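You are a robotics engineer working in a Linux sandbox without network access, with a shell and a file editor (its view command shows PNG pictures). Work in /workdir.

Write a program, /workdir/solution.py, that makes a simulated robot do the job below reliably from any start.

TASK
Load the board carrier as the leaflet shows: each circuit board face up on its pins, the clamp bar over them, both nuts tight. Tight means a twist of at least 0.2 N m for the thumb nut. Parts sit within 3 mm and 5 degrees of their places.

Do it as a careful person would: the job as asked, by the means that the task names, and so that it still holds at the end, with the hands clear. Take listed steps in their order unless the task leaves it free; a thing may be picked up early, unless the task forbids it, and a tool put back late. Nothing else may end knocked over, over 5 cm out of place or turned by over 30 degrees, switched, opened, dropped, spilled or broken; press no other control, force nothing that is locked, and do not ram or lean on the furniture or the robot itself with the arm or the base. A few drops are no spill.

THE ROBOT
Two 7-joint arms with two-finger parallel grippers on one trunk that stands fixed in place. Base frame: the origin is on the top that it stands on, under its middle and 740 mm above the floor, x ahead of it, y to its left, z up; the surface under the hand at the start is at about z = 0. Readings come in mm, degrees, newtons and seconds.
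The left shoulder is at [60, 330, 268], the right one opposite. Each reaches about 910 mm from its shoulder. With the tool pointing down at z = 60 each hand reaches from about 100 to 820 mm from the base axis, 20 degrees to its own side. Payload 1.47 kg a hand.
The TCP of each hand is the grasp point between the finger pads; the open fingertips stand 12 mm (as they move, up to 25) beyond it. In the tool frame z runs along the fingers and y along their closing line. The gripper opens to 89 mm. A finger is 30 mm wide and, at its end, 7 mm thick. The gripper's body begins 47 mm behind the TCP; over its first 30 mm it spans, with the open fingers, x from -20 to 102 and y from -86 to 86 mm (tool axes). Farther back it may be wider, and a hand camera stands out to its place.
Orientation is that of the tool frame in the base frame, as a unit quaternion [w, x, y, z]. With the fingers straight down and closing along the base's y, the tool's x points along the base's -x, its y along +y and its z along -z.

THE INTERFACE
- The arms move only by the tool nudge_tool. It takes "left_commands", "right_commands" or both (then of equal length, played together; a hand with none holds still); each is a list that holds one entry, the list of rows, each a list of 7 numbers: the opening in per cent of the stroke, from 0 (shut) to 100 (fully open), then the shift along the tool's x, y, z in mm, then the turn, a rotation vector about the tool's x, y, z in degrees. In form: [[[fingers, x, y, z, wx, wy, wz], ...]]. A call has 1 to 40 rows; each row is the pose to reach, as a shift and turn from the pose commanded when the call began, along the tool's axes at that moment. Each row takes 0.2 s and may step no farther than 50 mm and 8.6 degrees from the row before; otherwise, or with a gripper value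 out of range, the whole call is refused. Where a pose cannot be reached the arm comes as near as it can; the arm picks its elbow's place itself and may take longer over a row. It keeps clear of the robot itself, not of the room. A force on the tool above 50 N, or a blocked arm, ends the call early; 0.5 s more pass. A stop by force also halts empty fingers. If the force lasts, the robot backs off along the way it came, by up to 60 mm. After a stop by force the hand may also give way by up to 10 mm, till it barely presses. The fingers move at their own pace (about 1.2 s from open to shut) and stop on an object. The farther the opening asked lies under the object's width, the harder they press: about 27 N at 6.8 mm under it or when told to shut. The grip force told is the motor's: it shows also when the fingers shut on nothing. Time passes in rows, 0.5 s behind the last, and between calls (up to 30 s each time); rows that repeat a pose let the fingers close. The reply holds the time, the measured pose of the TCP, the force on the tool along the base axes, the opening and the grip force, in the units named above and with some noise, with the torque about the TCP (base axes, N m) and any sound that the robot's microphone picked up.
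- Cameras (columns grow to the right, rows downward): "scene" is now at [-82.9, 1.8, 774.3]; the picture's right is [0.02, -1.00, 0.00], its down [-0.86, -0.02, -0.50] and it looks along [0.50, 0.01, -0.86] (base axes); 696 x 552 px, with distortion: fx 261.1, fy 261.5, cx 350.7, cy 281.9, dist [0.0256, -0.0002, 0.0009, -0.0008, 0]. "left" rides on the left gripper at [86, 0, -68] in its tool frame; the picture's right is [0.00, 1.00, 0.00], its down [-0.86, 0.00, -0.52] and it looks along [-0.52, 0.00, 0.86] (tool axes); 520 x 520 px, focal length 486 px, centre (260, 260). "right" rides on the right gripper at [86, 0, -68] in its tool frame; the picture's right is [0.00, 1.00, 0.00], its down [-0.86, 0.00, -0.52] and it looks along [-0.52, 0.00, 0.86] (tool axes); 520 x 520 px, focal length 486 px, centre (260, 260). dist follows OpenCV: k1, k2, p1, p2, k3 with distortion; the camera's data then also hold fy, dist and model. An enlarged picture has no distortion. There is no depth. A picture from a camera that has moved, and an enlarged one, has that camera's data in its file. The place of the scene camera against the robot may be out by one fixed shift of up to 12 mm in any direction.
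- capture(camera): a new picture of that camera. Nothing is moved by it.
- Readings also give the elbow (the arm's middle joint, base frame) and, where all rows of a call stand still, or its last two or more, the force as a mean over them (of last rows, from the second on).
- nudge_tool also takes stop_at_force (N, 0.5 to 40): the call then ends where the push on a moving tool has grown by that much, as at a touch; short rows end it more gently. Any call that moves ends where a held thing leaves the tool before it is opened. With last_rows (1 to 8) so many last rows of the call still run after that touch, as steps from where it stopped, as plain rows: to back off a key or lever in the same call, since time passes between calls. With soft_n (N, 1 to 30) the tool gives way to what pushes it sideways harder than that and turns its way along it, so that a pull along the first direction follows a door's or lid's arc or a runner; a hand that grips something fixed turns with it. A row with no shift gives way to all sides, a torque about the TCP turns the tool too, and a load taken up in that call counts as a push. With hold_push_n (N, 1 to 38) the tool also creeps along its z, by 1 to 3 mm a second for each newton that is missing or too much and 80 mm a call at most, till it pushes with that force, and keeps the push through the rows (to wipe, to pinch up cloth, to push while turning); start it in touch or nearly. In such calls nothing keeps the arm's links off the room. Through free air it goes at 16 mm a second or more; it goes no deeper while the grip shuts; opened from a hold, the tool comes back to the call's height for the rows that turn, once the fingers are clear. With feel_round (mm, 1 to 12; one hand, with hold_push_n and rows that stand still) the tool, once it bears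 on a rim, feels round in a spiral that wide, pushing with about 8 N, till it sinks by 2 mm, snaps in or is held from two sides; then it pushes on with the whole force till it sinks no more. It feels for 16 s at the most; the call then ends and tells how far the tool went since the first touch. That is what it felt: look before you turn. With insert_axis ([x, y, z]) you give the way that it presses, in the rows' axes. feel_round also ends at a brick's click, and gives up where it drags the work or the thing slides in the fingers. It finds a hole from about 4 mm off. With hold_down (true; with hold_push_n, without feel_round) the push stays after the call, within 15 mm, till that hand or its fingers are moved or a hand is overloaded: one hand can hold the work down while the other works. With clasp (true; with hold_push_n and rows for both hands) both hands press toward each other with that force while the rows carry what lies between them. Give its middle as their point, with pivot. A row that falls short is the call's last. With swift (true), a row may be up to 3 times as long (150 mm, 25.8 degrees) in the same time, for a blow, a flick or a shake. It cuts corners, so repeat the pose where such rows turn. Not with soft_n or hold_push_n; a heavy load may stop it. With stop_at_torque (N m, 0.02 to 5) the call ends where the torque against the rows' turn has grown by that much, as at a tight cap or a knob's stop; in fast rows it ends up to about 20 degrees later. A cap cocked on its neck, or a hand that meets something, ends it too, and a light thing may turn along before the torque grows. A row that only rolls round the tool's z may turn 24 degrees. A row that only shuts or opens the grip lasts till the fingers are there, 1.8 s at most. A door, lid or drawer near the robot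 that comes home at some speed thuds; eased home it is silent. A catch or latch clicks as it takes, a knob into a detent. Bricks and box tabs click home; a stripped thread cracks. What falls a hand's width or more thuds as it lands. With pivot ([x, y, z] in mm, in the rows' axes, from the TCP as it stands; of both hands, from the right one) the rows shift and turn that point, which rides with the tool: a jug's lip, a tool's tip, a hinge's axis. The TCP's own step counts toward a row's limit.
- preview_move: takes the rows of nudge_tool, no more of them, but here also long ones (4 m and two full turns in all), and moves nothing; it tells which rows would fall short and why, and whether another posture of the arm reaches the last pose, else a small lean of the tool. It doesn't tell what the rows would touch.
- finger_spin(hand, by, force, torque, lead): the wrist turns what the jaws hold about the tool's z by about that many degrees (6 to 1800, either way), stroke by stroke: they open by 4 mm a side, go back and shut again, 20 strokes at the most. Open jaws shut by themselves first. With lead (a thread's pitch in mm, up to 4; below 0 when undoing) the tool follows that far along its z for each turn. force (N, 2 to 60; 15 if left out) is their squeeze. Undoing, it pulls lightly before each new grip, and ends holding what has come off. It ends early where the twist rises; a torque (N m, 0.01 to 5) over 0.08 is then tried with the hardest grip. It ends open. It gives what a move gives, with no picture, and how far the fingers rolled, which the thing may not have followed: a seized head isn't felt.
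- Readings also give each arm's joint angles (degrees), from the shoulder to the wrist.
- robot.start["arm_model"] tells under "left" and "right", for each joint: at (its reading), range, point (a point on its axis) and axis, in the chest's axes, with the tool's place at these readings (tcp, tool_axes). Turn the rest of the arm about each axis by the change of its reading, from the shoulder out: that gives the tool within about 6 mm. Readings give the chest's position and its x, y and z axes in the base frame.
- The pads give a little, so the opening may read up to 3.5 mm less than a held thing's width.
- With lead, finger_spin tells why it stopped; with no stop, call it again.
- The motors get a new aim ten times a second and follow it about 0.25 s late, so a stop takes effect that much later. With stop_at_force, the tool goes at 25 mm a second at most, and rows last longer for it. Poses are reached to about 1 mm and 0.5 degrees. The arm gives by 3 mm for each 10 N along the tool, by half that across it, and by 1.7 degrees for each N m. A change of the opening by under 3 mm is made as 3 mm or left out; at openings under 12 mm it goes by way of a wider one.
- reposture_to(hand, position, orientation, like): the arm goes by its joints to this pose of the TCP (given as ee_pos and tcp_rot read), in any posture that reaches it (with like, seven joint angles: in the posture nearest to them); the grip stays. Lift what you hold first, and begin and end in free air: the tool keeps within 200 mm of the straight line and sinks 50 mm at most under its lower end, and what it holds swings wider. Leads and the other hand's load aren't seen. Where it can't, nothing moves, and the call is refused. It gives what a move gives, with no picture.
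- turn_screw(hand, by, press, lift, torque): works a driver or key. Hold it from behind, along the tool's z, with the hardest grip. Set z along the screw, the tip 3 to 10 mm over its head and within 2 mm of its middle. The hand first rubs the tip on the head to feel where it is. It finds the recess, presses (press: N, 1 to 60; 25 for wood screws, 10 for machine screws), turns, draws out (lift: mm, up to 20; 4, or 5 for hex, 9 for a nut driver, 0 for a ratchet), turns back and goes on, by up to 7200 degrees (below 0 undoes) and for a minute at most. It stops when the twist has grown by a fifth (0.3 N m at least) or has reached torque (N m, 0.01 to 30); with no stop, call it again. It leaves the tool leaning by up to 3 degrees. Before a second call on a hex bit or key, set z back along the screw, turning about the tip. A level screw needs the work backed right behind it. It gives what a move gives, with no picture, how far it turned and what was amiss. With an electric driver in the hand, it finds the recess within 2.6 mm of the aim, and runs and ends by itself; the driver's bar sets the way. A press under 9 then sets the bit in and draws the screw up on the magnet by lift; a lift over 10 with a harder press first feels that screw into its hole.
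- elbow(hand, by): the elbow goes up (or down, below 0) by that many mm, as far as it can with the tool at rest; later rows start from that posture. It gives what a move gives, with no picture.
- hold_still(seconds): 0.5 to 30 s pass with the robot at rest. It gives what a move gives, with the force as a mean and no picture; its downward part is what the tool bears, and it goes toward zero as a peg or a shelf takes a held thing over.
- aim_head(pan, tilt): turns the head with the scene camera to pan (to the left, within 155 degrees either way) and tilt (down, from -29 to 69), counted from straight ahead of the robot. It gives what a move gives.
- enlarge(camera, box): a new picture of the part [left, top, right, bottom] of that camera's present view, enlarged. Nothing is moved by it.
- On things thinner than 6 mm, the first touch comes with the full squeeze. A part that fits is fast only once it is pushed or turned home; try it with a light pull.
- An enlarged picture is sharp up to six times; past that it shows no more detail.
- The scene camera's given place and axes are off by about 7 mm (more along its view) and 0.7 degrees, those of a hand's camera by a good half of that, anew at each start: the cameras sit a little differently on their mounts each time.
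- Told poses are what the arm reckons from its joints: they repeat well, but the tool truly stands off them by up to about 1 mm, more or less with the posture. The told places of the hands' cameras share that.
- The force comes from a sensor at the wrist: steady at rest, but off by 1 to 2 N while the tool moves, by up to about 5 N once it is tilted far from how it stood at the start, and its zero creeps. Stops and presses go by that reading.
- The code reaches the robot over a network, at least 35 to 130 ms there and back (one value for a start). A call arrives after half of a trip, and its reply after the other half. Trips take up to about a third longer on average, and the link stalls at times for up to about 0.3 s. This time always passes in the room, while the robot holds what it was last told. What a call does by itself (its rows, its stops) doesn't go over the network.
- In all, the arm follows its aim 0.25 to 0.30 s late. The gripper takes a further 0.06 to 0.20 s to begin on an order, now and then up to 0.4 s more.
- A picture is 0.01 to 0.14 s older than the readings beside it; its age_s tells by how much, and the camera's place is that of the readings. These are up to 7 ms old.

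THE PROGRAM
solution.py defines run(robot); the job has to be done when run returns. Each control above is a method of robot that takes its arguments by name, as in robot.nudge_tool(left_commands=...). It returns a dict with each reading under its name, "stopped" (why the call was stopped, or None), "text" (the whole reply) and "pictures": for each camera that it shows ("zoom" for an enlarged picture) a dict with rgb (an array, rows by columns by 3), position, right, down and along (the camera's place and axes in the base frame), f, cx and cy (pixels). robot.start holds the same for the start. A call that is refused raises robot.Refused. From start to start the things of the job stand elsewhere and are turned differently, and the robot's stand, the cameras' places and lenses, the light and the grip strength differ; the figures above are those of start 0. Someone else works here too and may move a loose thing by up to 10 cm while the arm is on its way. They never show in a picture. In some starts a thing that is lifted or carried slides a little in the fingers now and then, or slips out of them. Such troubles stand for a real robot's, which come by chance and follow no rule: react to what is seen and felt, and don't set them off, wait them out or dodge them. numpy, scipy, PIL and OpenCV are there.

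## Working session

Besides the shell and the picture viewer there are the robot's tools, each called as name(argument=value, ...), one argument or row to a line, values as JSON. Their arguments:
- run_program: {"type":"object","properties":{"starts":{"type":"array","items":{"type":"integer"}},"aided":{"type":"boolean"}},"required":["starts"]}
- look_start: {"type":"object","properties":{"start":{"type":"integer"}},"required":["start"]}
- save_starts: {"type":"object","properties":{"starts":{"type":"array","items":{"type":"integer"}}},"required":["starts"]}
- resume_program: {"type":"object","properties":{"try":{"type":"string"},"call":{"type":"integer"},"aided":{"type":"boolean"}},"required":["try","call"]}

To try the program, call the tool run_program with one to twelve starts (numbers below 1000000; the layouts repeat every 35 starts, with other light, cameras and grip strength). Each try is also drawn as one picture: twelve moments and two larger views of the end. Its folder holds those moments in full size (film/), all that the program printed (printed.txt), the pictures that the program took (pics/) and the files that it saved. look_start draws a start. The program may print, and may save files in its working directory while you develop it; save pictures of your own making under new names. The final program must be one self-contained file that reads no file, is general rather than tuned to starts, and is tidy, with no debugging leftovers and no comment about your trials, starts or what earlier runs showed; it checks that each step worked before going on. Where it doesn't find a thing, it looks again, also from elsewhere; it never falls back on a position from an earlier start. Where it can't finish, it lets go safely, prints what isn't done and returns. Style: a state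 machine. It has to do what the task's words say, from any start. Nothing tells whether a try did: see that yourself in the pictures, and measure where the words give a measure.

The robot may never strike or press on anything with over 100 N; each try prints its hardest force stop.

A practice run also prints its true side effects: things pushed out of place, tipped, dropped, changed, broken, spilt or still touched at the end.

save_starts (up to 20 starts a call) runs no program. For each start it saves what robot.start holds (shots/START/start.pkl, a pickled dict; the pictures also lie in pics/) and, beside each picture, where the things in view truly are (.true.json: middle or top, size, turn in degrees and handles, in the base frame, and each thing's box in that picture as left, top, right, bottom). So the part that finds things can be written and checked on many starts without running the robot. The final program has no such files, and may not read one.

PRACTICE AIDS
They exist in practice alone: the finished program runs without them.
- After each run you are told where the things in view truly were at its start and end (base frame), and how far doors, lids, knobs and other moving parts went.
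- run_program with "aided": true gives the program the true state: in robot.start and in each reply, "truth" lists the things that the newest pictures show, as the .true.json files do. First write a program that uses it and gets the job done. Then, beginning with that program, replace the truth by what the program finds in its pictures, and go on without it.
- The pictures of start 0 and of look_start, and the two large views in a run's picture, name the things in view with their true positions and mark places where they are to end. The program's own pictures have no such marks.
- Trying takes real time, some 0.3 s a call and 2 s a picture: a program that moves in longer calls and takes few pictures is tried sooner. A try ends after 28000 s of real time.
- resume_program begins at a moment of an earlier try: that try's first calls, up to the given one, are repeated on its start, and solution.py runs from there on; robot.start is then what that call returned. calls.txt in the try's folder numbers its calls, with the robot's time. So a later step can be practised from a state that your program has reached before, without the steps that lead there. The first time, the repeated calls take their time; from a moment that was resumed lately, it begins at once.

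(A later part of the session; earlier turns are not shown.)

```bash
cd /workdir; sed -n 1,400p dev/p4.py
```

```text
# ---------------------------------------------------------------- the job

@dataclass
class Handling:
    """How a part that lies in a certain way is found and taken."""
    tops: tuple             # heights at which its top may be found, the usual one first
    lying: tuple            # the spread of a fit when it lies free
    good: float             # the score from which it is believed to be seen
    fair: float             # and from which it is believed to be still there
    yaws: dict              # of the hand against the part, and what each costs
    depth: float            # of the fingertips under its top
    floor: float            # the deepest that the corner of a leaning fingertip may go
    least: float            # the least bite that holds it
    leans: tuple = (0, 15, -15, 28, -28)    # of the hand; above 0 its camera rises
    shifts: tuple = (0,)    # of the fingertips from its middle, along the tool's x
    aside: float = 0.0      # how far along the tool's x the camera looks at it from
    entry: float = 0.0      # how far over its seat it meets the pins or studs
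    gripped: tuple = ANYHOW     # the spread of a fit when it is held in the usual grip
    flip: float = 0.0       # by how much it has to be tipped over, if it lies the wrong way
    handicap: float = 0.0   # by how much it must outscore the other ways of lying


BAR_TOP = PAD_TOP + BOARD_THICK + BAR_THICK
BOARD = Handling((REST_TOP + BOARD_THICK, BOARD_THICK, PIN_TOP), ANYHOW, 0.7, 0.55,
                 {90: 0, -90: 0, 0: 3, 180: 3}, 7.5, 10, 1, shifts=(0, 8, -8, 16, -16),
                 entry=PIN_TOP - PAD_TOP, gripped=(0.7, 20, 8, 12, 4, 1.5))
NUT = Handling((NUT_TALL, NUT_TALL + BAR_TOP), (20, 20, 8, 0.1, 0.1, 20), 0.62, 0.52,
               dict.fromkeys(range(0, 360, 30), 0), 11.5, 15, 3, entry=STUD_TOP - BAR_TOP)
FALLEN_NUT = replace(NUT, good=0.72, fair=0.55, leans=(0, -15, -28, 15), flip=85)
HANDLING = {
    **dict.fromkeys(BOARD_SIZES, BOARD),
    **{f'{kind} overturned': replace(BOARD, good=0.88, fair=0.7, leans=(-28, -22), flip=110, handicap=0.35)
       for kind in BOARD_SIZES},
    'bar': Handling((BAR_THICK, BAR_TOP), (20, 20, 8, 0.1, 3, 20), 0.78, 0.7, {0: 0, 180: 0}, 9, 9, 2, aside=110,
                    entry=STUD_TOP - BAR_TOP + BAR_THICK, gripped=(0.01, 20, 8, 0.1, 12, 20)),
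    'nut': NUT,
    'nut overturned': replace(FALLEN_NUT, tops=(HEAD_TALL, BAR_TOP), depth=10.5, floor=12, shifts=(3,)),
    'nut on its side': replace(FALLEN_NUT, tops=(2 * HEAD_RADIUS, 45), lying=(20, 20, 8, 0.1, 6, 40),
                               yaws={0: 0}, depth=24, floor=26, least=13.5, shifts=(6,))}
LOOK_HEIGHT = 60.0
SAFE_HEIGHT = 110.0
PLAY = 9.0                  # by how much the fingers open wider than the part, and are told to shut narrower
MOST_LEAN = 80.0
# Points in a finger, from its opening of PLAY to its grip: across it, outward, and from its tip.
FINGER = np.array([(x, y, z) for x in range(-15, 16, 3) for y in (1, 6, 11.5, 18.5) for z in range(0, -31, -5)
                   if y < 12 or z <= -10])
SEATED = 2.8                # how far over its seat a part may stop
FEELS = [(0, 0, 0), (0, 0.7, 0), (0, -0.7, 0), (0.7, 0, 0), (-0.7, 0, 0), (0, 0, 0.3), (0, 0, -0.3),
         (1.6, 0, 0), (-1.6, 0, 0), (0, 1.6, 0), (0, -1.6, 0)]     # shifts and turns to try where it catches
PITCH = 1.0
SNUG, FIRM, TIGHT = 0.1, 0.23, 0.45     # N m
PATIENCE = 12               # setbacks in a row
MOST_TRIES = 30             # of going for one part
MOST_TIME = 1300.0


@dataclass
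class Grip:
    way: tuple          # the hand's yaw, lean and shift
    pose: np.ndarray    # of the tool, in the part's frame
    width: float
    grounded: bool      # the fingertips meet something before their full depth
    cost: float


@dataclass(eq=False)
class Part:
    name: str
    kind: str
    seat: np.ndarray            # in the carrier's frame
    side: int = 0               # where it waits: 1 on the left, -1 on the right
    home: np.ndarray = None     # where it was first seen
    place: np.ndarray = None    # where it was last known to be
    form: str = None            # its kind, and how it lies there unless that is the right way up
    seen: bool = False
    done: bool = False
    tight: bool = False

    @property
    def shape(self):
        return SHAPES[self.form or self.kind]

    @property
    def handling(self):
        return HANDLING[self.form or self.kind]

    def note(self, place, form):
        self.place, self.form, self.seen = place, form, True
        self.home = place if self.home is None else self.home

    def grip(self, way, ground):
        """The grip with the hand at this yaw, lean and shift, as deep as the ground lets the fingers go."""
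        (yaw, lean, shift), handling = way, self.handling
        width, length = self.shape.size[:2][::1 if yaw % 180 == 90 else -1]
        facing = pose_at(yaw=yaw) @ FINGERS_DOWN
        depth = min(handling.depth, handling.floor - 15 * abs(np.sin(np.radians(lean))))
        tips = pose_at(shift, 0, depth) @ turned([0, lean, 0])
        fingers = np.vstack([(FINGER + (0, width / 2, 0)) * (1, side, 1) for side in (-1, 1)])
        lift = max(ground.depth(carry(self.place @ facing @ tips, fingers)) / self.place[2, 2], 0)
        tips = raised(tips, -lift)

        # A fingertip's corner catches a low edge; its rounded end rides up over it.
        along, _, under = carry(tips, np.linspace((-15, 0, 0), (15, 0, 0), 31)).T
        beside = np.abs(along) < (length / 2 - 2 if self.shape.period else 4)
        bite = under[beside].max(initial=0) - (0 if lean and beside[under.argmax()] else 2)
        cost = np.inf
        if bite >= handling.least:
            cost = (handling.yaws[yaw] + abs(lean) / 4 + abs(shift) / 40 + 12 / (1 + bite - handling.least) ** 2
                    + (along[beside & (under > 0)].mean() / 10) ** 2)
        return Grip(way, facing @ tips @ pose_at(z=-tip_reach(width)), width, lift > 0, cost)

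    def load(self, in_hand):
        """Balls round the part, in the tool's frame."""
        wide, long, _ = self.shape.size
        places = np.unique([(t * max(wide - long, 0) / 2, 0, -5) for t in np.linspace(-1, 1, 9)], axis=0)
        return np.c_[carry(in_hand, places), np.full(len(places), np.hypot(min(wide, long), long) / 2)]

    def alike(self, pose):
        """This pose, and the others in which the part looks the same."""
        return [pose @ pose_at(yaw=yaw) for yaw in np.arange(0, 360, self.shape.period or 30)]

    def off(self, pose, other):
        """By how many mm and degrees two poses of the part differ."""
        step = min((as_step(inverse(other) @ each) for each in self.alike(pose)), key=lambda s: abs(s[5]))
        return np.linalg.norm(step[:3]), np.linalg.norm(step[3:] if self.shape.period else step[3:5])


def visit(pose, aside):
    """The tool's poses for work at a pose: where it looks from, the pose itself, and its way out."""
    return [pose @ pose_at(aside, 0, -LOOK_HEIGHT), pose, pose @ pose_at(z=-LOOK_HEIGHT)]


class State(Enum):
    SURVEY = auto()
    CALIBRATE = auto()
    LOCATE = auto()
    CHOOSE = auto()
    REVIEW = auto()
    HUNT = auto()
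    APPROACH = auto()
    GRASP = auto()
    CARRY = auto()
    INSERT = auto()
    STAGE = auto()
    TURN_OVER = auto()
    WIND = auto()
    VERIFY = auto()
    RECOVER = auto()
    PUT_BACK = auto()
    FINISH = auto()


class Job:
    """The state machine. Each state is the method of its name, and gives the next state."""

    def __init__(self, robot):
        self.rig = Rig(robot)
        self.arms = list(self.rig.arms.values())
        self.parts = [Part(f'{kind} board on pad {index + 1}', kind, pad_seat(index), side)
                      for index, (kind, _, _, side) in enumerate(PADS)]
        self.parts += [Part('clamp bar', 'bar', BAR_SEAT), Part('first nut', 'nut', nut_seat(-1)),
                       Part('second nut', 'nut', nut_seat(1))]
        self.boards, self.bar, self.nuts = self.parts[:-3], self.parts[-3], self.parts[-2:]
        self.part = self.arm = self.grip = self.in_hand = self.carrier = self.scene_error = None
        self.scene, self.reviewed = [], False
        self.misses = []        # kinds and places where a close look found no such part
        self.tried = []         # the ways in which the part has been gone for, and where
        self.setbacks = 0
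        self.free_twist = 0.0   # what the torque sensor reads with open fingers

    def run(self, state=State.SURVEY):
        while state is not State.FINISH and self.rig.readings['clock'] < MOST_TIME:
            dbg('state', state, self)
            try:
                state = getattr(self, state.name.lower())()
            except Setback as setback:
                print(f'{state.name.lower()}: {setback}')
                self.setbacks += 1
                state = State.RECOVER if self.setbacks <= PATIENCE else State.FINISH
        dbg('state', State.FINISH, self)
        self.finish()

    def seat(self, part):
        return self.carrier @ part.seat

    def carrier_shape(self):
        return carrier_shape([i for i, board in enumerate(self.boards) if board.done])

    def ground(self):
        """What the fingers may meet besides the part: the carrier, the rests and the other parts."""
        boxes = [(self.carrier, CARRIER_SIZE)] + [(level(self.seat(nut), STUD_TOP), (6, 6)) for nut in self.nuts]
        for board in self.boards:
            size, pad = np.array(BOARD_SIZES[board.kind]), level(self.seat(board), PAD_TOP)
            boxes += [(pad, size - PAD_INSET)]
            boxes += [(pad @ pose_at(*hole, PIN_TOP - PAD_TOP), (6, 6)) for hole in board_holes(*size)]
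            if board.home is not None:
                boxes += [(level(board.home, REST_PLATE), REST_CELL),
                          (level(board.home, REST_TOP), size - REST_INSET)]
        return Ground(boxes + [(part.place, part.shape.size[:2]) for part in self.parts
                               if part is not self.part and part.home is not None])

    # ------------------------------------------------------------ finding

    def photograph(self):
        """The scene camera's whole view, and the bench in three enlarged pieces."""
        whole = View(self.rig.picture('scene'))
        views = [whole]
        for y in (-330, 40, 410):
            pixels = whole.project(np.array([(x, y + dy, 0) for x in (60, 700) for dy in (-210, 210)]))
            box = np.r_[np.maximum(pixels.min(0), 0), np.minimum(pixels.max(0), whole.clear.shape[::-1])]
            views.append(View(self.rig.picture('scene', box)))
        for view in views:
            view.camera = view.told @ (np.eye(4) if self.scene_error is None else self.scene_error)
            dbg('view', 'scene', view)
        return views

    def survey(self):
        """Clear the view and find the carrier."""
        calibrated, room, left = self.scene_error is not None, self.rig.room, self.rig.arms['left']
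        if not calibrated:
            room.cabinet = max(room.cabinet, (left.balls(left.posture) @ (0, 1, 0, 1)).max() + 15)
        for arm in self.arms:
            arm.park()
        if not calibrated:
            self.rig.call('aim_head', pan=room.pan, tilt=60 + 4 * (self.setbacks % 3))
        self.scene = self.photograph()
        shape, views = self.carrier_shape(), self.scene[1:]
        found = [fit(shape, self.carrier, views, RESTING, 6.0)] if calibrated else []
        if not found or found[0].score < 0.8:
            found += search(shape, views, (120, 560, -280, 380), PLATE_TOP, RESTING if calibrated else SCENE)
        best = max(found, key=lambda sighting: sighting.score, default=None)
        dbg('fit', 'carrier', shape, best, self.scene[2])
        if best is None or best.score < 0.65:
            raise Setback("the carrier isn't seen")
        self.carrier = level(best.pose, PLATE_TOP) if calibrated else best.pose
        if calibrated:
            return State.LOCATE
        return State.SURVEY if self.turn_post_away() else State.CALIBRATE

    def turn_post_away(self):
        """Choose another pan if the post's bracket would be in the way of turning a nut."""
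        room = self.rig.room
        studs = np.array([(*self.seat(nut)[:2, 3], 97, 0) for nut in self.nuts])
        pan = next((pan for pan in (room.pan, 20, -20, 35, -35) if gaps(studs, room.post(pan)) > 54), room.pan)
        changed, room.pan = pan != room.pan, pan
        return changed

    def map_room(self):
        room, edge = self.rig.room, find_bench_edge(self.scene[0])
        leaflet = find_leaflet(self.scene[0], (420, 640, -300, 320))
        room.cabinet = 480.0 if edge is None else edge
        room.leaflet = room.leaflet if leaflet is None else leaflet
        dbg('print', 'room', room.cabinet, room.leaflet is not None and as_step(level(room.leaflet, 0)))

    def calibrate(self):
        """Learn how the three cameras sit, from their views of the empty carrier."""
        self.map_room()
        seen, self.carrier = self.carrier, level(self.carrier, PLATE_TOP)
        for arm in self.arms[::-1]:
            self.arm = arm
            self.calibrate_hand()
        self.scene_error = inverse(self.scene[0].told) @ self.carrier @ inverse(seen) @ self.scene[0].camera
        dbg('print', 'scene error', as_step(self.scene_error))
        for view in self.scene:
            view.camera = view.told @ self.scene_error
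        self.map_room()
        self.rig.room.carrier = self.carrier
        for part in self.parts:
            part.place = pose_at(y=400 * part.side) @ self.seat(part)
        self.setbacks = 0
        return State.LOCATE

    def calibrate_hand(self):
        arm, plans = self.arm, []
        for yaw in range(0, 360, 20):
            pose = pose_at(*self.carrier[:2, 3], 165 + 10 * self.setbacks, yaw) @ FINGERS_DOWN @ pose_at(x=70)
            plans += filter(None, [arm.plan([pose], STROKE)])
        plans = sorted((plan for plan in plans if plan.cost < 4), key=lambda plan: plan.posture[6])
        if len(plans) < 5:
            raise Setback(f"the {arm.side} hand can't get round the carrier")
        views, arm.mount = [], np.eye(4)
        for index in np.linspace(0, len(plans) - 1, 4).round().astype(int):
            arm.travel(plans[index])
            views.append(arm.look())
        shape = self.carrier_shape()
        found = search(shape, views[:1], around(self.carrier, 50), PLATE_TOP, RESTING, 1,
                       yaw_of(self.carrier) + np.arange(-4, 5))
        sighting, mount = calibrate(shape, level(found[0].pose if found else self.carrier, PLATE_TOP), views,
                                    np.array([30, 30, 0.05, 0.01, 0.01, 20]),
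                                    np.array([4, 4, 4, 0.4, 0.4, 0.4]), np.array([0.15] * 3 + [0.03] * 3))
        dbg('fit', 'carrier', shape, sighting, views[0])
        dbg('print', 'mount', arm.side, as_step(mount))
        if sighting.score < 0.75:
            raise Setback(f"the {arm.side} camera can't be calibrated")
        arm.mount, self.carrier = mount, sighting.pose

    def bench(self):
        """The region in which the parts may lie."""
        cabinet = self.rig.room.cabinet
        return 70, 700, max(cabinet - BENCH_WIDE, -580), min(cabinet, 660)

    def locate(self):
        """Find the loose parts in the scene camera's views."""
        views = self.scene[1:]
        if self.rig.room.leaflet is not None:
            for view in views:
                view.hide(carry(self.rig.room.leaflet, LEAFLET.corners() + (0, LEAFLET_LONG / 2, 0)))
        loose = [part for part in self.parts if not part.done]
        kinds = sorted({part.kind for part in loose})
        found = [(sighting, kind) for kind in kinds
                 for sighting in search(SHAPES[kind], views, self.bench(), HANDLING[kind].tops[0], RESTING, 6)]
        dbg('print', 'found', [(k[:3], *np.round(as_step(s.pose)[[0, 1, 5]]).astype(int).tolist(), round(float(s.score), 2)) for s, k in found if s.score > 0.8])
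        known = [(part.kind, self.seat(part)) for part in self.parts if part.done] + self.misses
        poses = {kind: [] for kind in kinds}
        for sighting, kind in sorted(found, key=lambda pair: -pair[0].score):
            rivals = [place for other, place in known if (other == 'bar') == (kind == 'bar')]
            if sighting.score > 0.85 and sighting.seen > 0.5 and all(apart(sighting.pose, r) > 24 for r in rivals):
                poses[kind].append(sighting.pose)
                known.append((kind, sighting.pose))
        for kind in kinds:
            parts = [part for part in loose if part.kind == kind]
            distances = np.array([[apart(part.place, pose) for pose in poses[kind]] for part in parts])
            pairs = dict(zip(*linear_sum_assignment(distances)))
            for index, part in enumerate(parts):
                part.seen = False
                if index in pairs:
                    part.note(poses[kind][pairs[index]], kind)
        return State.CHOOSE

    def review(self):
        """Before the bar covers them, check that all the boards are still in their seats."""
        self.survey()
        for board in self.boards:
            sighting = fit(board.shape, self.seat(board), self.scene[1:], LEVEL, 4.0)
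            dbg('print', 'review', board.name, sighting.score, sighting.seen, board.off(sighting.pose, self.seat(board)))
            board.done = sighting.score > 0.7 and board.off(sighting.pose, self.seat(board))[0] < 2.5
        self.reviewed = all(board.done for board in self.boards)
        return State.LOCATE

    def is_other_part(self, sighting, view):
        """Whether a sighting shows the part's twin, or a board of the same width but another length."""
        part = self.part
        if any(apart(sighting.pose, other.place) < 12 for other in self.parts
               if other.kind == part.kind and other is not part and (other.done or other.seen)):
            return True
        wide, long, _ = SHAPES[part.kind].size
        return any(judge(SHAPES[kind], sighting.pose @ pose_at(y=(size[1] - long) / 2), [view]).score > sighting.score
                   for kind, size in BOARD_SIZES.items() if size[0] == wide and size[1] != long)

    def sight(self, view, near, radius):
        """Look for the part in a hand's view, within a radius of a pose, and note how it lies. Gives if it's there."""
        part = self.part
        found = [(fit(part.shape, part.place, [view], part.handling.lying, reach), part.form or part.kind)
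                 for reach in (2.5, 9.0)]
        if max(sighting.score for sighting, _ in found) - part.handling.handicap < 0.95:
            found += [(sighting, form) for form, handling in HANDLING.items() if form.startswith(part.kind)
                      for top in handling.tops for sighting in
                      search(SHAPES[form], [view], around(near, radius), top, handling.lying, 2 + radius // 25)]
        found.sort(key=lambda pair: HANDLING[pair[1]].handicap - pair[0].score)
        dbg('sightings', found, view)
        for sighting, form in found:
            pose, handling = sighting.pose, HANDLING[form]
            expected = part.seen and form == part.form and max(part.off(pose, near)) < 5
            if (sighting.score > (handling.fair if expected else handling.good)
                    and sighting.seen > (0.85 if handling.flip else 0.45) and tilt_of(pose) < 45
                    and -3 < pose[2, 3] < 70 and not self.is_other_part(sighting, view)):
                if tilt_of(pose) < 3:
                    top = next((top for top in handling.tops if abs(top - pose[2, 3]) < 2), pose[2, 3])
                    pose = level(fit(SHAPES[form], level(pose, top), [view], LEVEL, 1.8).pose, top)
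                dbg('fit', form.replace(' ', '_'), SHAPES[form], Sighting(pose, sighting.score, sighting.seen), view)
                part.note(pose, form)
                return True
        return False

    def hunt(self):
        """Look for the part with the hands' cameras, first where it was, then all over the bench."""
        _, _, right, left = self.bench()
        spots = [pose_at(x, y) for x in (170, 370, 570) for y in np.linspace(right + 100, left - 100, 6)]
        for spot in [self.part.place] + sorted(spots, key=lambda spot: apart(spot, self.part.place)):
            looks = [(arm.plan([pose_at(*spot[:2, 3], 210, yaw + 20 * self.setbacks) @ FINGERS_DOWN
                                @ pose_at(x=80)], STROKE), arm) for arm in self.arms for yaw in range(0, 360, 45)]
            looks = [(plan.cost + apart(spot, arm.base) / 100, plan, arm) for plan, arm in looks if plan]
            if not looks:
                continue
            _, plan, self.arm = min(looks, key=lambda look: look[0])
            self.arm.set_opening(STROKE)
            self.arm.travel(plan)
            if self.sight(self.arm.look(), spot, 150):
                self.misses = []
                return State.APPROACH
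        raise Setback(f"the {self.part.name} isn't seen anywhere")

    # ------------------------------------------------------------ taking

    def choose(self):
        waiting = [part for part in self.parts if not part.done] + [nut for nut in self.nuts if not nut.tight]
        if not waiting:
            return State.FINISH
```

```bash
cd /workdir; sed -n 400,776p dev/p4.py
```

```text
            return State.FINISH
        self.part = waiting[0]
        if self.part is self.bar and not self.reviewed:
            return State.REVIEW
        if self.part.done:
            self.part.note(self.seat(self.part), self.part.kind)
        return State.APPROACH if self.part.seen else State.HUNT

    def on_stud(self, pose):
        return (self.part.form == 'nut' and apart(pose, self.seat(self.part)) < 9
                and tilt_of(pose) < 10 and BAR_TOP + 12 < pose[2, 3] < STUD_TOP + 25)

    def stroke_cost(self, arm, width, posture):
        """What it costs that a nut can't be turned far from this posture."""
        return -arm.free_roll(1, width + PLAY, posture) / 100

    def plan_delivery(self, arm, in_hand, width, goal, near):
        """The best plan for bringing the part, held thus, over a goal, and the pose it would get there."""
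        choices, load = [], self.part.load(in_hand)
        for pose in self.part.alike(goal):
            plan = arm.plan(visit(pose @ inverse(in_hand), -30), width + PLAY, load, near)
            if plan:
                plan.cost += abs(plan.posture[6] - near[6]) / 200
                plan.cost += self.stroke_cost(arm, width, plan.posture) if self.on_stud(goal) else 0
                choices.append((plan, pose))
        return min(choices, key=lambda choice: choice[0].cost, default=(None, None))

    def staging_place(self):
        return raised(self.seat(self.bar), NUT_TALL)

    def grips(self):
        """For each yaw and lean of the hand the best grip on the part, and its cost; the cheapest first."""
        part, handling, ground, best = self.part, self.part.handling, self.ground(), []
        tried = [way for way, place in self.tried if apart(place, part.place) < 8]
        for yaw, lean in product(handling.yaws, [0] if self.on_stud(part.place) else handling.leans):
            grips = [part.grip((yaw, lean, shift), ground) for shift in handling.shifts]
            best.append(min([(grip.cost + 5 * tried.count(grip.way), grip) for grip in grips], key=itemgetter(0)))
        return sorted((pair for pair in best if pair[0] < np.inf), key=itemgetter(0))

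    def onward_cost(self, arm, grip, posture):
        """What it costs to go on with the part from this grip and posture."""
        part = self.part
        if part.handling.flip:
            return 0.0
        if self.on_stud(part.place):
            return self.stroke_cost(arm, grip.width, posture)
        goal = self.staging_place() if part.kind == 'nut' and grip.way[1] else self.seat(part)
        plan, _ = self.plan_delivery(arm, inverse(grip.pose), grip.width, goal, posture)
        return plan.cost if plan else np.inf

    def plan_pick(self):
        """Which arm takes the part, with what grip and by what plan. Dearer grips count only if need be."""
        part, choices, enough = self.part, [], np.inf
        for cost, grip in self.grips():
            if cost > enough:
                break
            grasp = part.place @ grip.pose
            for arm in self.arms:
                plan = arm.plan(visit(grasp, part.handling.aside), grip.width + PLAY)
                onward = self.onward_cost(arm, grip, plan.posture) if plan else np.inf
                if onward < np.inf:
                    effort = apart(grasp, arm.base) / 300 + 0.3 * (arm is not self.arm)
                    choices.append((cost + plan.cost + onward + effort, arm, grip, plan))
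                    enough = min(enough, cost + max(plan.cost - 4, 1))
        if not choices:
            raise Setback(f'the {part.name} is out of reach')
        dbg('print', 'pick', [(round(float(c[0]), 1), c[1].side, c[2].way, round(float(c[2].cost), 1)) for c in sorted(choices, key=itemgetter(0))[:4]])
        return min(choices, key=itemgetter(0))[1:]

    def approach(self):
        """Go over the part and take a close look."""
        part, expected, form = self.part, self.part.place, self.part.form
        if len(self.tried) > MOST_TRIES:
            return State.FINISH
        self.arm, self.grip, plan = self.plan_pick()
        self.tried.append((self.grip.way, expected))
        self.arm.set_opening(self.grip.width + PLAY)
        self.arm.travel(plan)
        view = self.arm.look()
        if not self.sight(view, expected, 25):
            part.seen = False
            self.misses.append((part.kind, expected))
            raise Setback(f"the {part.name} isn't where it was")
        if not part.shape.period:
            part.place = pose_at(*part.place[:3, 3], yaw_of(expected))
        part.place = min(part.alike(part.place), key=lambda pose: abs(wrap(yaw_of(pose) - yaw_of(expected))))
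        if part.form != form or max(part.off(part.place, expected)) > 12:
            return State.APPROACH
        if part.kind != 'nut' and part.off(part.place, self.seat(part))[0] < 5 and self.is_seated(view):
            return State.VERIFY
        planned, self.grip = self.grip, part.grip(self.grip.way, self.ground())
        return State.GRASP if self.grip.cost < planned.cost + 2 else State.APPROACH

    def grasp(self):
        arm, part, grip, handling = self.arm, self.part, self.grip, self.part.handling
        grasp = part.place @ grip.pose
        arm.glide(grasp @ pose_at(z=-24))
        if arm.move(grasp @ pose_at(z=2.5 * grip.grounded), 3, stop_at_force=4):
            arm.move(raised(arm.aim, -2))   # so that the tips stay down as they close
        view = arm.look()
        sighting = fit(part.shape, part.place, [view], handling.lying, 4.0)
        dbg('fit', 'between', part.shape, sighting, view)
        if sighting.score < handling.fair or part.off(sighting.pose, part.place)[0] > 4:
            raise Setback(f'the {part.name} has been moved')
        self.in_hand = inverse(arm.pose) @ part.place
        self.in_hand[1, 3] = 0
        corners = carry(inverse(self.in_hand), [(x, 0, tip_reach(grip.width)) for x in (-15, 15)])
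        dbg('print', 'bite', -corners[:, 2].min())
        if -corners[:, 2].min() < handling.least - 2:
            raise Setback(f"the fingers can't get down beside the {part.name}")
        self.squeeze()
        if self.on_stud(part.place):
            return State.WIND
        arm.load = part.load(self.in_hand)
        if arm.move(raised(arm.aim, 14), 5, stop_at_force=None if grip.grounded else 7):
            arm.load = arm.load[:0]
            raise Setback(f"the {part.name} doesn't come free")
        arm.glide(arm.aim @ pose_at(z=12 - LOOK_HEIGHT), 12)
        if handling.flip:
            return State.TURN_OVER
        return State.STAGE if part.kind == 'nut' and tilt_of(self.in_hand) > 3 else State.CARRY

    def is_gripped(self):
        return abs(self.arm.opening - self.grip.width) < 4

    def squeeze(self):
        self.free_twist = self.arm.reading('ft_torque')[2]
        self.arm.set_opening(self.grip.width - PLAY)
        if not self.is_gripped():
            raise Setback(f"the {self.part.name} isn't between the fingers")

    def let_go(self):
        self.arm.set_opening(self.grip.width + PLAY)
        self.arm.load = self.arm.load[:0]
        self.arm.glide(self.arm.aim @ pose_at(z=-LOOK_HEIGHT))

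    # ------------------------------------------------------------ fitting

    def bring(self, goal):
        """Carry the part over a goal. Gives the pose that it is to get there."""
        plan, pose = self.plan_delivery(self.arm, self.in_hand, self.grip.width, goal, self.arm.posture)
        if plan is None:
            raise Setback(f"the {self.part.name} can't be brought to its place")
        self.arm.travel(plan)
        return pose

    def lower(self, goal, entry):
        """Lower the held part to a goal till it touches. Gives how far over the goal it stays."""
        target = goal @ inverse(self.in_hand)
        self.arm.glide(raised(target, entry + 4))
        self.arm.move(raised(target, -2.5), 1.5, stop_at_force=5)
        if not self.is_gripped():
            raise Setback(f'the {self.part.name} has slipped out')
        height = (self.arm.pose @ self.in_hand)[2, 3] - goal[2, 3]
        dbg('print', 'height', height)
        return height

    def measure_hold(self, view):
        """See how the part now sits in the fingers."""
        part, held = self.part, None
        unusual = self.grip.grounded or part.handling.yaws[self.grip.way[0]] > 0
        for slide, reach in product([0] if part.kind == 'bar' else [0, 5, -5, 10, -10], (1.8, 4.0, 9.0)):
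            start = self.arm.pose @ pose_at(x=slide) @ self.in_hand
            sighting = fit(part.shape, start, [view], ANYHOW if unusual else part.handling.gripped, reach)
            if held is None or sighting.score > held.score + 0.04:
                held = sighting
        dbg('fit', 'held', part.shape, held, view)
        dbg('print', 'slid', as_step(inverse(self.arm.pose @ self.in_hand) @ held.pose))
        if held.score < part.handling.fair or not self.is_gripped():
            raise Setback(f"the {part.name} isn't seen in the hand")
        self.in_hand = inverse(self.arm.pose) @ held.pose
        view.hide(carry(held.pose, part.shape.corners(2)))

    def measure_carrier(self, view):
        sighting = fit(self.carrier_shape(), self.carrier, [view], RESTING, 6.0)
        dbg('fit', 'carrier', self.carrier_shape(), sighting, view)
        if sighting.score < 0.55:
            raise Setback("the carrier isn't where it was")
        self.carrier = level(sighting.pose, sighting.pose[2, 3])

    def carry(self):
        self.bring(self.seat(self.part))
        return State.INSERT

    def insert(self):
        arm, part = self.arm, self.part
        view = arm.look()
        self.measure_hold(view)
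        self.measure_carrier(view)
        if part.kind == 'nut' and (tilt_of(self.in_hand) > 4 or abs(self.in_hand[0, 3]) > 2):
            return State.STAGE
        heading = yaw_of(arm.pose @ self.in_hand)
        seat = min(part.alike(self.seat(part)), key=lambda pose: abs(wrap(yaw_of(pose) - heading)))
        height = self.lower(seat, part.handling.entry)
        if part.kind == 'nut':
            if not 1.5 < height < part.handling.entry + 2.5:
                raise Setback(f"the {part.name} doesn't find its stud")
            arm.move(raised(arm.aim, -0.8))
            part.place, arm.load = raised(seat, height), arm.load[:0]
            return State.WIND
        if height > SEATED:
            self.measure_hold(arm.look())
            height = (arm.pose @ self.in_hand)[2, 3] - seat[2, 3]
        for x, y, yaw in FEELS:
            if height > SEATED:
                height = self.lower(seat @ pose_at(x, y, 0, yaw), height - 2)
        if height > SEATED:
            raise Setback(f"the {part.name} doesn't go down")
        self.let_go()
        part.place = seat
        return State.VERIFY

    def set_down(self, goal):
        pose = self.bring(goal)
        self.lower(pose, 8)
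        self.let_go()
        self.part.place = pose

    def stage(self):
        """Set a nut that is held askew down on the bar, to take it again upright."""
        self.set_down(self.staging_place())
        return State.APPROACH

    def turn_over(self):
        """Tip a part that lies the wrong way over a clear spot, by leaning the hand far back, and let it go."""
        arm, part, ground, choices = self.arm, self.part, self.ground(), []
        leaning = FINGERS_DOWN @ turned([0, min(MOST_LEAN, part.handling.flip + self.grip.way[1]), 0])
        low = min(carry(leaning @ self.in_hand, part.shape.corners())[:, 2].min(), -20)
        _, _, right, left = self.bench()
        for x, y in product(range(250, 640, 45), np.arange(right + 120, left - 120, 45)):
            patch = np.c_[grid((x - 48, x + 49, y - 48, y + 49), 2.0, 8).reshape(-1, 3)]
            if ground.depth(patch) < 0 < self.rig.room.clearance(np.array([(x, y, 0, 80)])):
                heading = np.degrees(np.arctan2(y - arm.base[1, 3], x - arm.base[0, 3]))
                for height in (2 - low, 12 - low, 22 - low):
                    pose = pose_at(x, y, height, heading + 180) @ leaning
                    plan = arm.plan([raised(pose, LOOK_HEIGHT), pose], STROKE, arm.load)
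                    if plan:
                        choices.append((plan.cost + height / 2 + apart(pose, arm.aim) / 150, plan, pose))
                        break
        if not choices:
            raise Setback(f'there is no room to turn the {part.name} over')
        _, plan, pose = min(choices, key=itemgetter(0))
        dbg('print', 'turn over', len(choices), plan.cost, pose[:3, 3], low)
        arm.travel(plan)
        arm.glide(raised(pose, 12))
        arm.move(pose, 2, stop_at_force=4)
        part.place, part.seen = level(arm.pose @ self.in_hand, HANDLING[part.kind].tops[0]), False
        arm.set_opening(self.grip.width + 2 * PLAY)
        arm.load = arm.load[:0]
        arm.rise(SAFE_HEIGHT)
        return State.HUNT

    def is_seated(self, view):
        part = self.part
        sighting = fit(part.shape, part.place, [view], part.handling.lying, 6.0)
        if sighting.score > part.handling.fair:
            view = copy(view)
            view.clear = view.clear.copy()
            view.hide(carry(sighting.pose, part.shape.corners(2)))
        self.measure_carrier(view)
        distance, angle = part.off(sighting.pose, self.seat(part))
        dbg('fit', 'placed', part.shape, sighting, view)
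        dbg('print', 'placed', distance, angle, sighting.pose[2, 3] - self.seat(part)[2, 3])
        return (sighting.score > part.handling.fair and angle < 3.5
                and distance < {'nut': 3.5, 'bar': 6.0}.get(part.kind, 2.5))

    def verify(self):
        if not self.is_seated(self.arm.look()):
            self.part.tight = False
            raise Setback(f"the {self.part.name} isn't in its seat")
        self.part.done, self.setbacks, self.misses, self.tried = True, 0, [], []
        return State.CHOOSE

    # ------------------------------------------------------------ the nuts

    def regrip(self):
        """Open, roll back as far as there is room, and take the nut again."""
        arm, opening = self.arm, self.grip.width + PLAY
        arm.set_opening(opening)
        back = arm.free_roll(-1, opening, arm.posture)
        if back < 10 or arm.roll(-back)[1]:
            raise Setback(f'there is no room to turn the {self.part.name}')
        self.squeeze()

    def screw(self, limit, target):
        """Turn the nut on, by `limit` degrees at most, till its twist reaches the target.

        Strokes are long while it runs free and short once it bears. Fingers that ride up over its lobes
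        under a firm twist have given all that they can. Gives the angle, and whether the nut got there.
        """
        arm, gone, bearing_till = self.arm, 0.0, 25.0 * self.part.done
        twists, narrowest = [], arm.opening
        while gone < limit - 1:
            room = min(arm.free_roll(1, self.grip.width + PLAY, arm.posture), limit - gone)
            if room < min(15, limit - gone):
                self.regrip()
                narrowest = arm.opening
                continue
            if gone < bearing_till:
                angle, stopped = arm.roll(min(room, 6), PITCH)
            else:
                angle, stopped = arm.roll(room, PITCH, stop_at_torque=SNUG)
            if not self.is_gripped():
                raise Setback(f'the {self.part.name} has left the fingers')
            gone += max(angle, 1)
            twists.append(arm.reading('ft_torque')[2] - self.free_twist)
            narrowest = min(narrowest, arm.opening)
            if twists[-1] >= target or (arm.opening > narrowest + 1 and np.sum(np.array(twists[-5:]) > FIRM) > 1):
                return gone, True
            if stopped or twists[-1] > SNUG / 2:
                bearing_till = gone + 25
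        return gone, False

    def wind(self):
        """Start the first nut, run the second one down, then tighten the two in turn."""
        nut, other = self.part, self.nuts[self.part is self.nuts[0]]
        turns_left = (nut.place[2, 3] - self.seat(nut)[2, 3]) / PITCH
        if not other.done:
            # A nut that is run down alone levers the bar off the other stud.
            self.screw(360 * min(4.5, turns_left - 1.5), SNUG)
        else:
            gone, home = self.screw(360 * (turns_left + 3), TIGHT if nut.done else SNUG)
            dbg('print', 'wound', gone, home)
            if not home:
                raise Setback(f"the {nut.name} doesn't get tight")
            nut.tight, other.tight = nut.done, other.tight and gone < 75
        nut.place = self.arm.pose @ self.in_hand
        self.let_go()
        return State.VERIFY

    # ------------------------------------------------------------ when something goes wrong

    def is_carrying(self):
        return self.arm is not None and len(self.arm.load) > 0 and self.is_gripped()

    def withdraw(self):
        """Take the hand up, open unless it still carries the part."""
        arm = self.arm
        if not self.is_carrying():
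            if len(arm.load):
                self.part.place = level(arm.pose @ self.in_hand, self.part.handling.tops[0])
                self.part.seen = False
                arm.load = arm.load[:0]
            if self.grip and arm.opening < self.grip.width + PLAY - 2:
                arm.set_opening(self.grip.width + PLAY)
        arm.rise(SAFE_HEIGHT)

    def recover(self):
        if self.arm:
            self.withdraw()
        if self.is_carrying() and self.setbacks % 2:
            return State.TURN_OVER if self.part.handling.flip else State.CARRY
        if self.is_carrying():
            return State.PUT_BACK
        return State.APPROACH if self.part and self.part.seen and self.setbacks % 3 else State.SURVEY

    def put_back(self):
        self.set_down(self.part.place if tilt_of(self.part.place) < 3 else self.part.home)
        self.reviewed = False
        return State.SURVEY

    def finish(self):
        """Set down what is still held, take the hands away and tell what isn't done."""
        steps = [self.withdraw] if self.arm else []
        steps += [self.put_back] if self.is_carrying() else []
        for step in steps + [arm.park for arm in self.arms]:
            try:
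                step()
            except Setback as setback:
                print(f'finish: {setback}')
        undone = [f"the {part.name} isn't in place" for part in self.parts if not part.done]
        undone += [f"the {nut.name} isn't tight" for nut in self.nuts if nut.done and not nut.tight]
        print('Not done: ' + '; '.join(undone) if undone else 'The carrier is loaded.')


def run(robot):
    Job(robot).run()
```

```bash
cd /workdir; for f in dbg.py t_dry.py off.py resume.py x8.py build.py load.py sum.sh ed.py; do echo "=== $f"; cat dev/$f; done
```

```text
=== dbg.py


# dev only
import pickle as _pickle
_n = [0]
np.set_printoptions(precision=2, suppress=True, linewidth=200)
_log = open('log.txt', 'w')
def _p(*a):
    print(*a, file=_log, flush=True)
_print = print
def print(*a, **k):
    if not k:
        _print(*a, file=_log, flush=True)
    _print(*a, **k)
def dbg(what, *a):
    if what == 'print':
        _p('  ', *a)
    elif what == 'state':
        _p('STATE', a[0].name, a[1].part.name if a[1].part else '', 't=%.0f' % a[1].rig.readings['clock'], 'call', getattr(a[1].rig, '_calls', 0))
        if not hasattr(a[1].rig, '_calls'):
            rig = a[1].rig; rig._calls = 0; old = rig.call
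            def call(control, **k):
                r = old(control, **k); rig._calls += 1
                if (r.get('stopped') and 'changed by as much' not in r['stopped']) or 'sound' in r.get('text', '').lower() or 'heard' in r.get('text', '').lower():
                    _p('   TEXT', control, [l for l in r['text'].split('\n') if not l.startswith(('left_', 'right_', 'chest', 'head', 'clock', 'left joints', 'right joints'))])
                return r
            rig.call = call
        try:
            j = a[1]
            _pickle.dump({k: v for k, v in j.__dict__.items() if k not in ('rig', 'scene', 'arm', 'arms', 'boards', 'bar', 'nuts')} | dict(
                readings={k: v for k, v in j.rig.readings.items() if k not in ('pictures', 'truth')}, state=a[0].name, arm=j.arm and j.arm.side, room=j.rig.room.__dict__,
                arms={s: {k: v for k, v in m.__dict__.items() if k not in ("rig", "chain")} for s, m in j.rig.arms.items()},
                model={s: m.chain.__dict__ for s, m in j.rig.arms.items()},
                parts=[dict(p.__dict__) for p in j.parts], part=j.part and [p is j.part for p in j.parts].index(True)),
                open('job%03d.pkl' % j.rig._calls, 'wb'))
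        except Exception as e:
            _p('no dump', e)
    elif what == 'go':
        arm, q, pose, r = a
        _p('   go', arm.side, pose[:3, 3].round(), 'q', q.round(), 'dq', np.abs(arm.posture - q).max().round(1), 'err', as_step(inverse(pose) @ arm.pose), r['stopped'] or '')
    elif what == 'move':
        arm, t, r = a
        _p('   move', t[:3, 3].round(1), 'err', np.r_[arm.pose[:3, 3] - t[:3, 3], as_step(inverse(t) @ arm.pose)[3:]], 'F', arm.reading('ft_force'), 'T', arm.reading('ft_torque'), 'o', arm.opening, (r['stopped'] or '')[:70], '' if r['stopped'] or np.linalg.norm(arm.pose[:3, 3] - t[:3, 3]) < 4 else [l for l in r['text'].split('\n') if not l.startswith(('left_', 'right_', 'chest', 'head', 'clock', 'left joints', 'right joints'))])
    elif what == 'roll':
        arm, ang, r = a
        _p('   roll %.0f' % ang, arm.pose[:3, 3], 'tilt %.2f' % tilt_of(arm.pose), 'o', arm.opening, arm.reading('grip_force'), 'F', arm.reading('ft_force'), 'T', arm.reading('ft_torque'), 'q', arm.posture.round(), (r['stopped'] or '')[:120])
    elif what == 'grip':
        arm, o, r = a
        _p('   grip', o, '->', arm.opening, arm.reading('grip_force'), 'F', arm.reading('ft_force'), r['stopped'] or '')
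    elif what == 'view':
        _n[0] += 1
        v = a[1]; v.name = 'v%03d_%s' % (_n[0], a[0])
        _pickle.dump(dict(picture=v.picture, camera=v.camera, clear=np.packbits(v.clear)), open(v.name + '.pkl', 'wb'))
    elif what == 'sightings':
        _p('   cands', a[1].name, [(f.replace(' ', '_'), *np.round(s.pose[:3, 3]).astype(int).tolist(), round(tilt_of(s.pose)), round(float(s.score), 2), round(s.seen, 1)) for s, f in [x for x in a[0] if x[0].seen > 0.45][:4]])
    elif what == 'fit':
        name, shape, s, v = a
        if s is None: return
        _p('   fit', name, v.name, s.pose[:3, 3], 'yaw %.2f tilt %.2f score %.2f seen %.2f' % (yaw_of(s.pose), tilt_of(s.pose), s.score, s.seen))
        im = np.asarray(v.picture['rgb']).copy(); im[v.clear == 0] = im[v.clear == 0] // 2 + np.array([0, 30, 60], np.uint8)
        im = cv2.resize(im, None, fx=1.5, fy=1.5)
        pts, _, off, found = v.match(shape, s.pose, 0.7)
        for p, o, f in zip(v.project(pts), off, found):
            cv2.circle(im, tuple(int(x) for x in ((p + 0.5) * 1.5 - 0.5) * 8), 10, (0, 255, 0) if f and abs(o) < 1.5 else (0, 120, 255), -1, cv2.LINE_AA, 3)
        cv2.imwrite('%s_%s.jpg' % (v.name, name), im[..., ::-1])
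_view_init = View.__init__
def _init(self, picture, *a, **k):
    _view_init(self, picture, *a, **k); self.picture = picture; self.name = 'v'
View.__init__ = _init
=== t_dry.py
import sys; sys.path.insert(0,'/workdir/dev')
import load
from load import *
from types import SimpleNamespace as NS
EDGE={}
class Fake:
    class Refused(Exception): pass
    def __init__(s,n):
        s.start=pk(f'/workdir/shots/{n}/start.pkl'); s.r=dict(s.start); s.minroom=99; s.nrolls=0; s.ngo=0
    def set(s,side,q,pose):
        s.r=dict(s.r); s.r[side+'_joint angles']=list(q); s.r[side+'_ee_pos']=list(pose[:3,3]); s.r[side+'_tcp_rot']=list(np.roll(Rotation.from_matrix(pose[:3,:3]).as_quat(),1)); s.r['stopped']=None
    def reposture_to(s,hand,position,like,orientation):
        a=s.job.rig.arms[hand]; s.set(hand,like,a.chain.forward(np.array([like]))[0][0]); s.ngo+=1; return s.r
    def hold_still(s,seconds): s.r['stopped']=None; return s.r
    def aim_head(s,**k): s.r['stopped']=None; return s.r
    def nudge_tool(s,left_commands=None,right_commands=None,**k):
        side='left' if left_commands else 'right'; rows=(left_commands or right_commands)[0]; a=s.job.rig.arms[side]
        assert len(rows)<=40
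        row=np.array(rows[-1]); pose=a.pose@stepped(np.eye(4),row[1:]); q=a.posture.copy()
        if np.abs(row[1:]).max()>0:
            if abs(row[6])>3 and np.abs(row[[1,2,4,5]]).max()==0: q[6]-=a.out*row[6]; s.nrolls+=1
            else:
                Q=a.chain.postures(pose)
                if not len(Q): print('   !! unreachable',pose[:3,3])
                else:
                    d=np.abs(Q-q)@np.array([.3,1,.3,1,1,1,1]); q=Q[d.argmin()]
                    if d.min()>70: print('   !! jump',d.min(),a.posture,q)
            room=a.clearance(q[None],a.opening,a.load,a.other.posture)[0][0]
            if room<5: print('   !! room',room,s.job.part.name,pose[:3,3])
            s.minroom=min(s.minroom,room)
        s.set(side,q,pose); s.r[side+'_opening']=row[0]*.89; return s.r
class Dry(Job):
    def survey(s):
        if s.carrier is None:
            T=s.T; c=[t for t in T if 'carrier' in t['name']][0]; s.carrier=pose_at(*c['centre'][:2],PLATE_TOP,c['yaw'])
            l=[t for t in T if 'leaflet' in t['name']][0]
            s.rig.room.leaflet=pose_at(*l['centre'][:2],0,l['yaw'])@pose_at(y=-96)@turned([60,0,0])
            left=s.rig.arms['left']; s.rig.room.cabinet=max(480,(left.balls(left.posture)@(0,1,0,1)).max()+15)
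            for a in s.arms: a.park()
            s.turn_post_away(); s.note.append('pan%d'%s.rig.room.pan)
            rest=[t for t in T if 'rest' in t['name']]
            s.rig.room.cabinet=max(485,max(t['centre'][1] for t in rest)+200)
            for a in s.arms[::-1]:
                plans=[]
                for yaw in range(0,360,20): plans+=filter(None,[a.plan([pose_at(*s.carrier[:2,3],165,yaw)@FINGERS_DOWN@pose_at(x=70)],STROKE)])
                plans=sorted((p for p in plans if p.cost<4),key=lambda p:p.posture[6])
                if len(plans)<8: print('   !! calib',a.side,len(plans))
                for i in np.linspace(0,len(plans)-1,4).round().astype(int): a.travel(plans[i])
            for p in s.parts: p.place=pose_at(y=400*p.side)@s.seat(p)
            for kind in SHAPES:
                P=[pose_at(*t['centre'][:2],HANDLING[kind].tops[0],t['yaw']) for t in T if kind in t['name']]
                parts=[p for p in s.parts if p.kind==kind]
                if len(P)<len(parts):
                    if kind=='nut': P.append(pose_at(180,-470,18))
                    else:
                        r=max(rest,key=lambda t:t['centre'][1]) if kind!='narrow' else min(rest,key=lambda t:t['centre'][1])
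                        off={'small':(-42,-48,0),'large':(42,-48,180),'narrow':(42,-48,180)}[kind]
                        P.append(pose_at(*r['centre'][:2],16.6,r['yaw'])@pose_at(off[0],off[1],0,off[2]))
                for i,j in zip(*linear_sum_assignment([[apart(p.place,x) for x in P] for p in parts])): parts[i].place,parts[i].seen=P[j],True
        for a in s.arms: a.park()
        s.scene_is_fresh=True; return State.CHOOSE
    def sight(s,view,near,radius): return s.part.place
    def is_gripped(s): return True
    def is_seated(s,view): return True
    def measure_hold(s,v): pass
    def measure_carrier(s,v): pass
    def lower(s,goal,entry):
        h=6.3 if s.part.kind=='nut' and entry!=8 else 0
        t=goal@inverse(s.in_hand); s.arm.glide(raised(t,entry+4)); s.arm.glide(raised(t,h)); return h
    def screw(s,limit,target):
        a=s.arm; s.note.append('arc %d/%d'%(a.free_roll(1,35,a.posture),a.free_roll(1,35,a.posture)+a.free_roll(-1,35,a.posture)))
        Job.screw(s,min(limit,400),target); a.glide(raised(a.aim,min(0,s.seat(s.part)[2,3]+1-(a.pose@s.in_hand)[2,3]))); return 10,1
Arm.look=lambda s:None
load.fit=lambda shape,pose,*a:Sighting(pose,1,1)
def dbg2(what,*a):
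    if what=='print' and a[0]=='pick': J.note.append('%s%.1f%s'%(a[1][0][1][0].upper(),a[1][0][0],'/lean%d'%a[1][0][3] if a[1][0][3] else ''))
    if what=='state' and a[0].name=='STAGE': J.note.append('STAGE')
load.dbg=dbg2
for n in map(int,sys.argv[1:]):
    t0=time.time(); f=Fake(n); J=f.job=Dry(f); J.T=truth(n); J.note=[]
    print('== %d'%n,end=' '); J.run(); print('   ',' '.join(J.note),'| room %.0f go %d cab %.0f %.0fs'%(f.minroom,f.ngo,J.rig.room.cabinet,time.time()-t0),flush=True)
=== off.py
import sys; sys.path.insert(0,'/workdir/dev')
import load
from load import *
import __main__
for _k in ('Part','Room','Sighting','Plan'): setattr(__main__,_k,getattr(load,_k))
class Fake:
    class Refused(Exception): pass
def restore(run,call,start=0,q=None):
    d=pk(f'/workdir/runs/{run}/job{call:03d}.pkl')
    f=Fake(); f.start=dict(pk(f'/workdir/shots/{start}/start.pkl'))
    job=Job(f); job.rig.room.__dict__.update(d.pop('room'))
    for s,m in d.pop('model').items(): job.rig.arms[s].chain.__dict__.update(m)
    for s,m in d.pop('arms').items(): job.rig.arms[s].__dict__.update(m)
    for p,x in zip(job.parts,d.pop('parts')): p.__dict__.update(x)
    i=d.pop('part'); job.part=None if i is None else job.parts[i]
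    a=d.pop('arm'); job.arm=a and job.rig.arms[a]
    r=d.pop('readings',None)
    d.pop('state'); job.__dict__.update(d)
    if r: job.rig.readings=r
    else:
        for s,arm in job.rig.arms.items():
            qq=(q or {}).get(s,PARKED); pose=arm.chain.forward(np.array([qq],float))[0][0]
            f.start[s+'_joint angles']=list(qq); f.start[s+'_ee_pos']=list(pose[:3,3]); f.start[s+'_tcp_rot']=list(np.roll(Rotation.from_matrix(pose[:3,:3]).as_quat(),1)); f.start[s+'_opening']=arm.fingers*.89
    return job
=== resume.py
"""python dev/resume.py RUN CALL [STATE] -> dev/_resume.py to be appended by build.py"""
import sys,base64,zlib
run,call=sys.argv[1],int(sys.argv[2])
blob=base64.b64encode(zlib.compress(open(f'/workdir/runs/{run}/job{call:03d}.pkl','rb').read())).decode()
state=sys.argv[3] if len(sys.argv)>3 else None
open('/workdir/dev/_resume.py','w').write(f'''
def restore(robot):
    import base64,zlib
    d=_pickle.loads(zlib.decompress(base64.b64decode("{blob}")))
    def chain_init(self,model,chest): self.__dict__.update(model)
    Chain.__init__=chain_init
    start=dict(robot.start)
    if 'left_ee_pos' not in start: start=dict(robot.hold_still(seconds=0.5))
    start['arm_model']=d.pop('model'); start.setdefault('chest position',[0,0,268])
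    start.setdefault('pictures',{{}})
    class Wrap:
        Refused=robot.Refused
        def __getattr__(s,k): return getattr(robot,k)
    w=Wrap(); w.start=start
    job=Job(w)
    job.rig.room.__dict__.update(d.pop('room'))
    for s,m in d.pop('arms').items(): job.rig.arms[s].__dict__.update(m)
    for p,q in zip(job.parts,d.pop('parts')): p.__dict__.update(q)
    i=d.pop('part'); job.part=None if i is None else job.parts[i]
    a=d.pop('arm'); job.arm=a and job.rig.arms[a]
    d.pop('readings',None); state=d.pop('state'); job.__dict__.update(d)
    return job,State[{state!r} or state]
def run(robot):
    job,state=restore(robot); job.run(state)
''')
=== x8.py
# practice: drop every part once on its way, see how it lands and whether it is taken up again
def run(robot):
    job=Job(robot); rng=np.random.default_rng(int(abs(robot.start['left_ee_pos'][0])*1000)); dropped=set()
    old=job.carry
    def truth(tag):
        r=job.rig.call('capture',camera='scene')
        t=r.get('truth') or []
        if isinstance(t,dict): t=t.get('scene',t); t=t.get('things',t) if isinstance(t,dict) else t
        for x in t:
            if x['name'] not in('leaflet','board rest') and (x.get('tilt',0)>1 or x['foot_top_z'][0] not in (15,21,22,20) ): _p('   TRUTH',tag,x['name'],x['centre'],x.get('yaw'),x.get('tilt'),x['foot_top_z'])
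    def carry():
        part,arm=job.part,job.arm
        if part.name in dropped: return old()
        dropped.add(part.name)
        way=job.seat(part)[:3,3]-arm.aim[:3,3]; way[2]=0
        t=rng.uniform(0.05,0.9); n=np.linalg.norm(way)
        try:
            arm.glide(pose_at(*(way*t))@raised(arm.aim,rng.uniform(5,40)),30)
        except Setback as e: _p(e)
        d=arm.aim[:3,:3].T@(way/n*rng.uniform(10,30))
        arm.fingers=min(100,(part.handling.width+8)/.89)
        arm.nudge([[*(d*k),0,0,0] for k in (1,2,3)]); arm.aim=arm.pose
        _p('DROPPED',part.name,arm.pose[:3,3],'t',t)
        job.just_dropped=True
        raise Setback('dropped')
    job.carry=carry
    old_loc=job.locate
    def locate():
        if getattr(job,'just_dropped',0):
            job.just_dropped=False
            try: truth('')
            except Exception as e: _p('no truth',repr(e))
        return old_loc()
    job.locate=locate
    old_choose=job.choose
    def choose():
        if job.setbacks>=4 and job.part: _p('GIVE UP',job.part.name); job.parts.remove(job.part); job.part=None; job.setbacks=0; job.tried=[]; job.misses=[]
        if job.rig.readings['clock']>480 or all(p.done for p in job.parts if p in job.boards): return State.FINISH
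        return old_choose()
    job.choose=choose
    old_hunt=job.hunt
    def hunt():
        job.setbacks=4; _p('NOT FOUND BY SCENE'); return State.CHOOSE
    job.hunt=hunt
    job.run()
=== build.py
import sys,glob
final='final' in sys.argv
s=''.join(open(f).read() for f in sorted(glob.glob('/workdir/dev/p[0-9].py')))
if final: s=''.join(l for l in s.splitlines(True) if not l.strip().startswith('dbg('))
else: s+=open('/workdir/dev/dbg.py').read()
for f in sys.argv[1:]:
    if f.endswith('.py'): s+='\n'+open(f).read()
open('/workdir/solution.py','w').write(s)
compile(s,'solution.py','exec'); print(len(s.splitlines()),'lines')
=== load.py
import os,pickle,json,time,glob
here=os.path.dirname(os.path.abspath(__file__))
def dbg(*a,**k): pass
for _f in sorted(glob.glob(here+'/p[0-9].py')):
    exec(compile(open(_f).read(),_f,'exec'))
def pk(f): return pickle.load(open(f,'rb'))
def truth(s): return json.load(open(f'/workdir/shots/{s}/pics/000_scene.true.json'))['things']
np.set_printoptions(precision=2,suppress=True,linewidth=150)
def loadview(f):
    d=pk(f); v=View(d['picture']); v.camera=d['camera']; v.picture=d['picture']
    v.clear=np.unpackbits(d['clear'])[:v.clear.size].reshape(v.clear.shape).copy(); return v
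def overlay(shape,pose,v,scale=1.5):
    im=np.asarray(v.picture['rgb']).copy(); im[v.clear==0]=im[v.clear==0]//2+np.array([0,30,60],np.uint8)
    im=cv2.resize(im,None,fx=scale,fy=scale)
    pts,_,off,found=v.match(shape,pose,0.7)
    for p,o,f in zip(v.project(pts),off,found):
        cv2.circle(im,tuple(int(x) for x in ((p+0.5)*scale-0.5)*8),10,(0,255,0) if f and abs(o)<1.5 else (0,120,255),-1,cv2.LINE_AA,3)
    return im[...,::-1]
=== sum.sh
#!/bin/bash
# short digest of a run's log
for R in "$@"; do echo "=== $R $(grep -c . $R/log.txt) lines"; 
grep -v "^   \(roll\|grip\|move\|go\|fit\|slid\|review\|pick\|placed\|found\|height\|mount\|scene\|room\)\|^STATE" $R/log.txt | cut -c1-170 | sed 's/  */ /g'
echo -n "heights: "; grep "^   height" $R/log.txt | awk '{printf "%.1f ",$2}'; echo
echo -n "min scores: "; grep "^   fit" $R/log.txt | sed 's/.*fit \([a-z]*\) .*score \([0-9.]*\).*/\1 \2/' | awk '{if(!($1 in m)||$2<m[$1])m[$1]=$2} END{for(k in m)printf "%s %s, ",k,m[k]}'; echo
done
=== ed.py
p1,p2,p3,p4=('/workdir/dev/p%d.py'%i for i in (1,2,3,4))
def sub(f,a,b,n=1):
    s=open(f).read(); assert s.count(a)>=1,(f,a); assert n==0 or s.count(a)==n,(s.count(a),a); open(f,'w').write(s.replace(a,b))
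```

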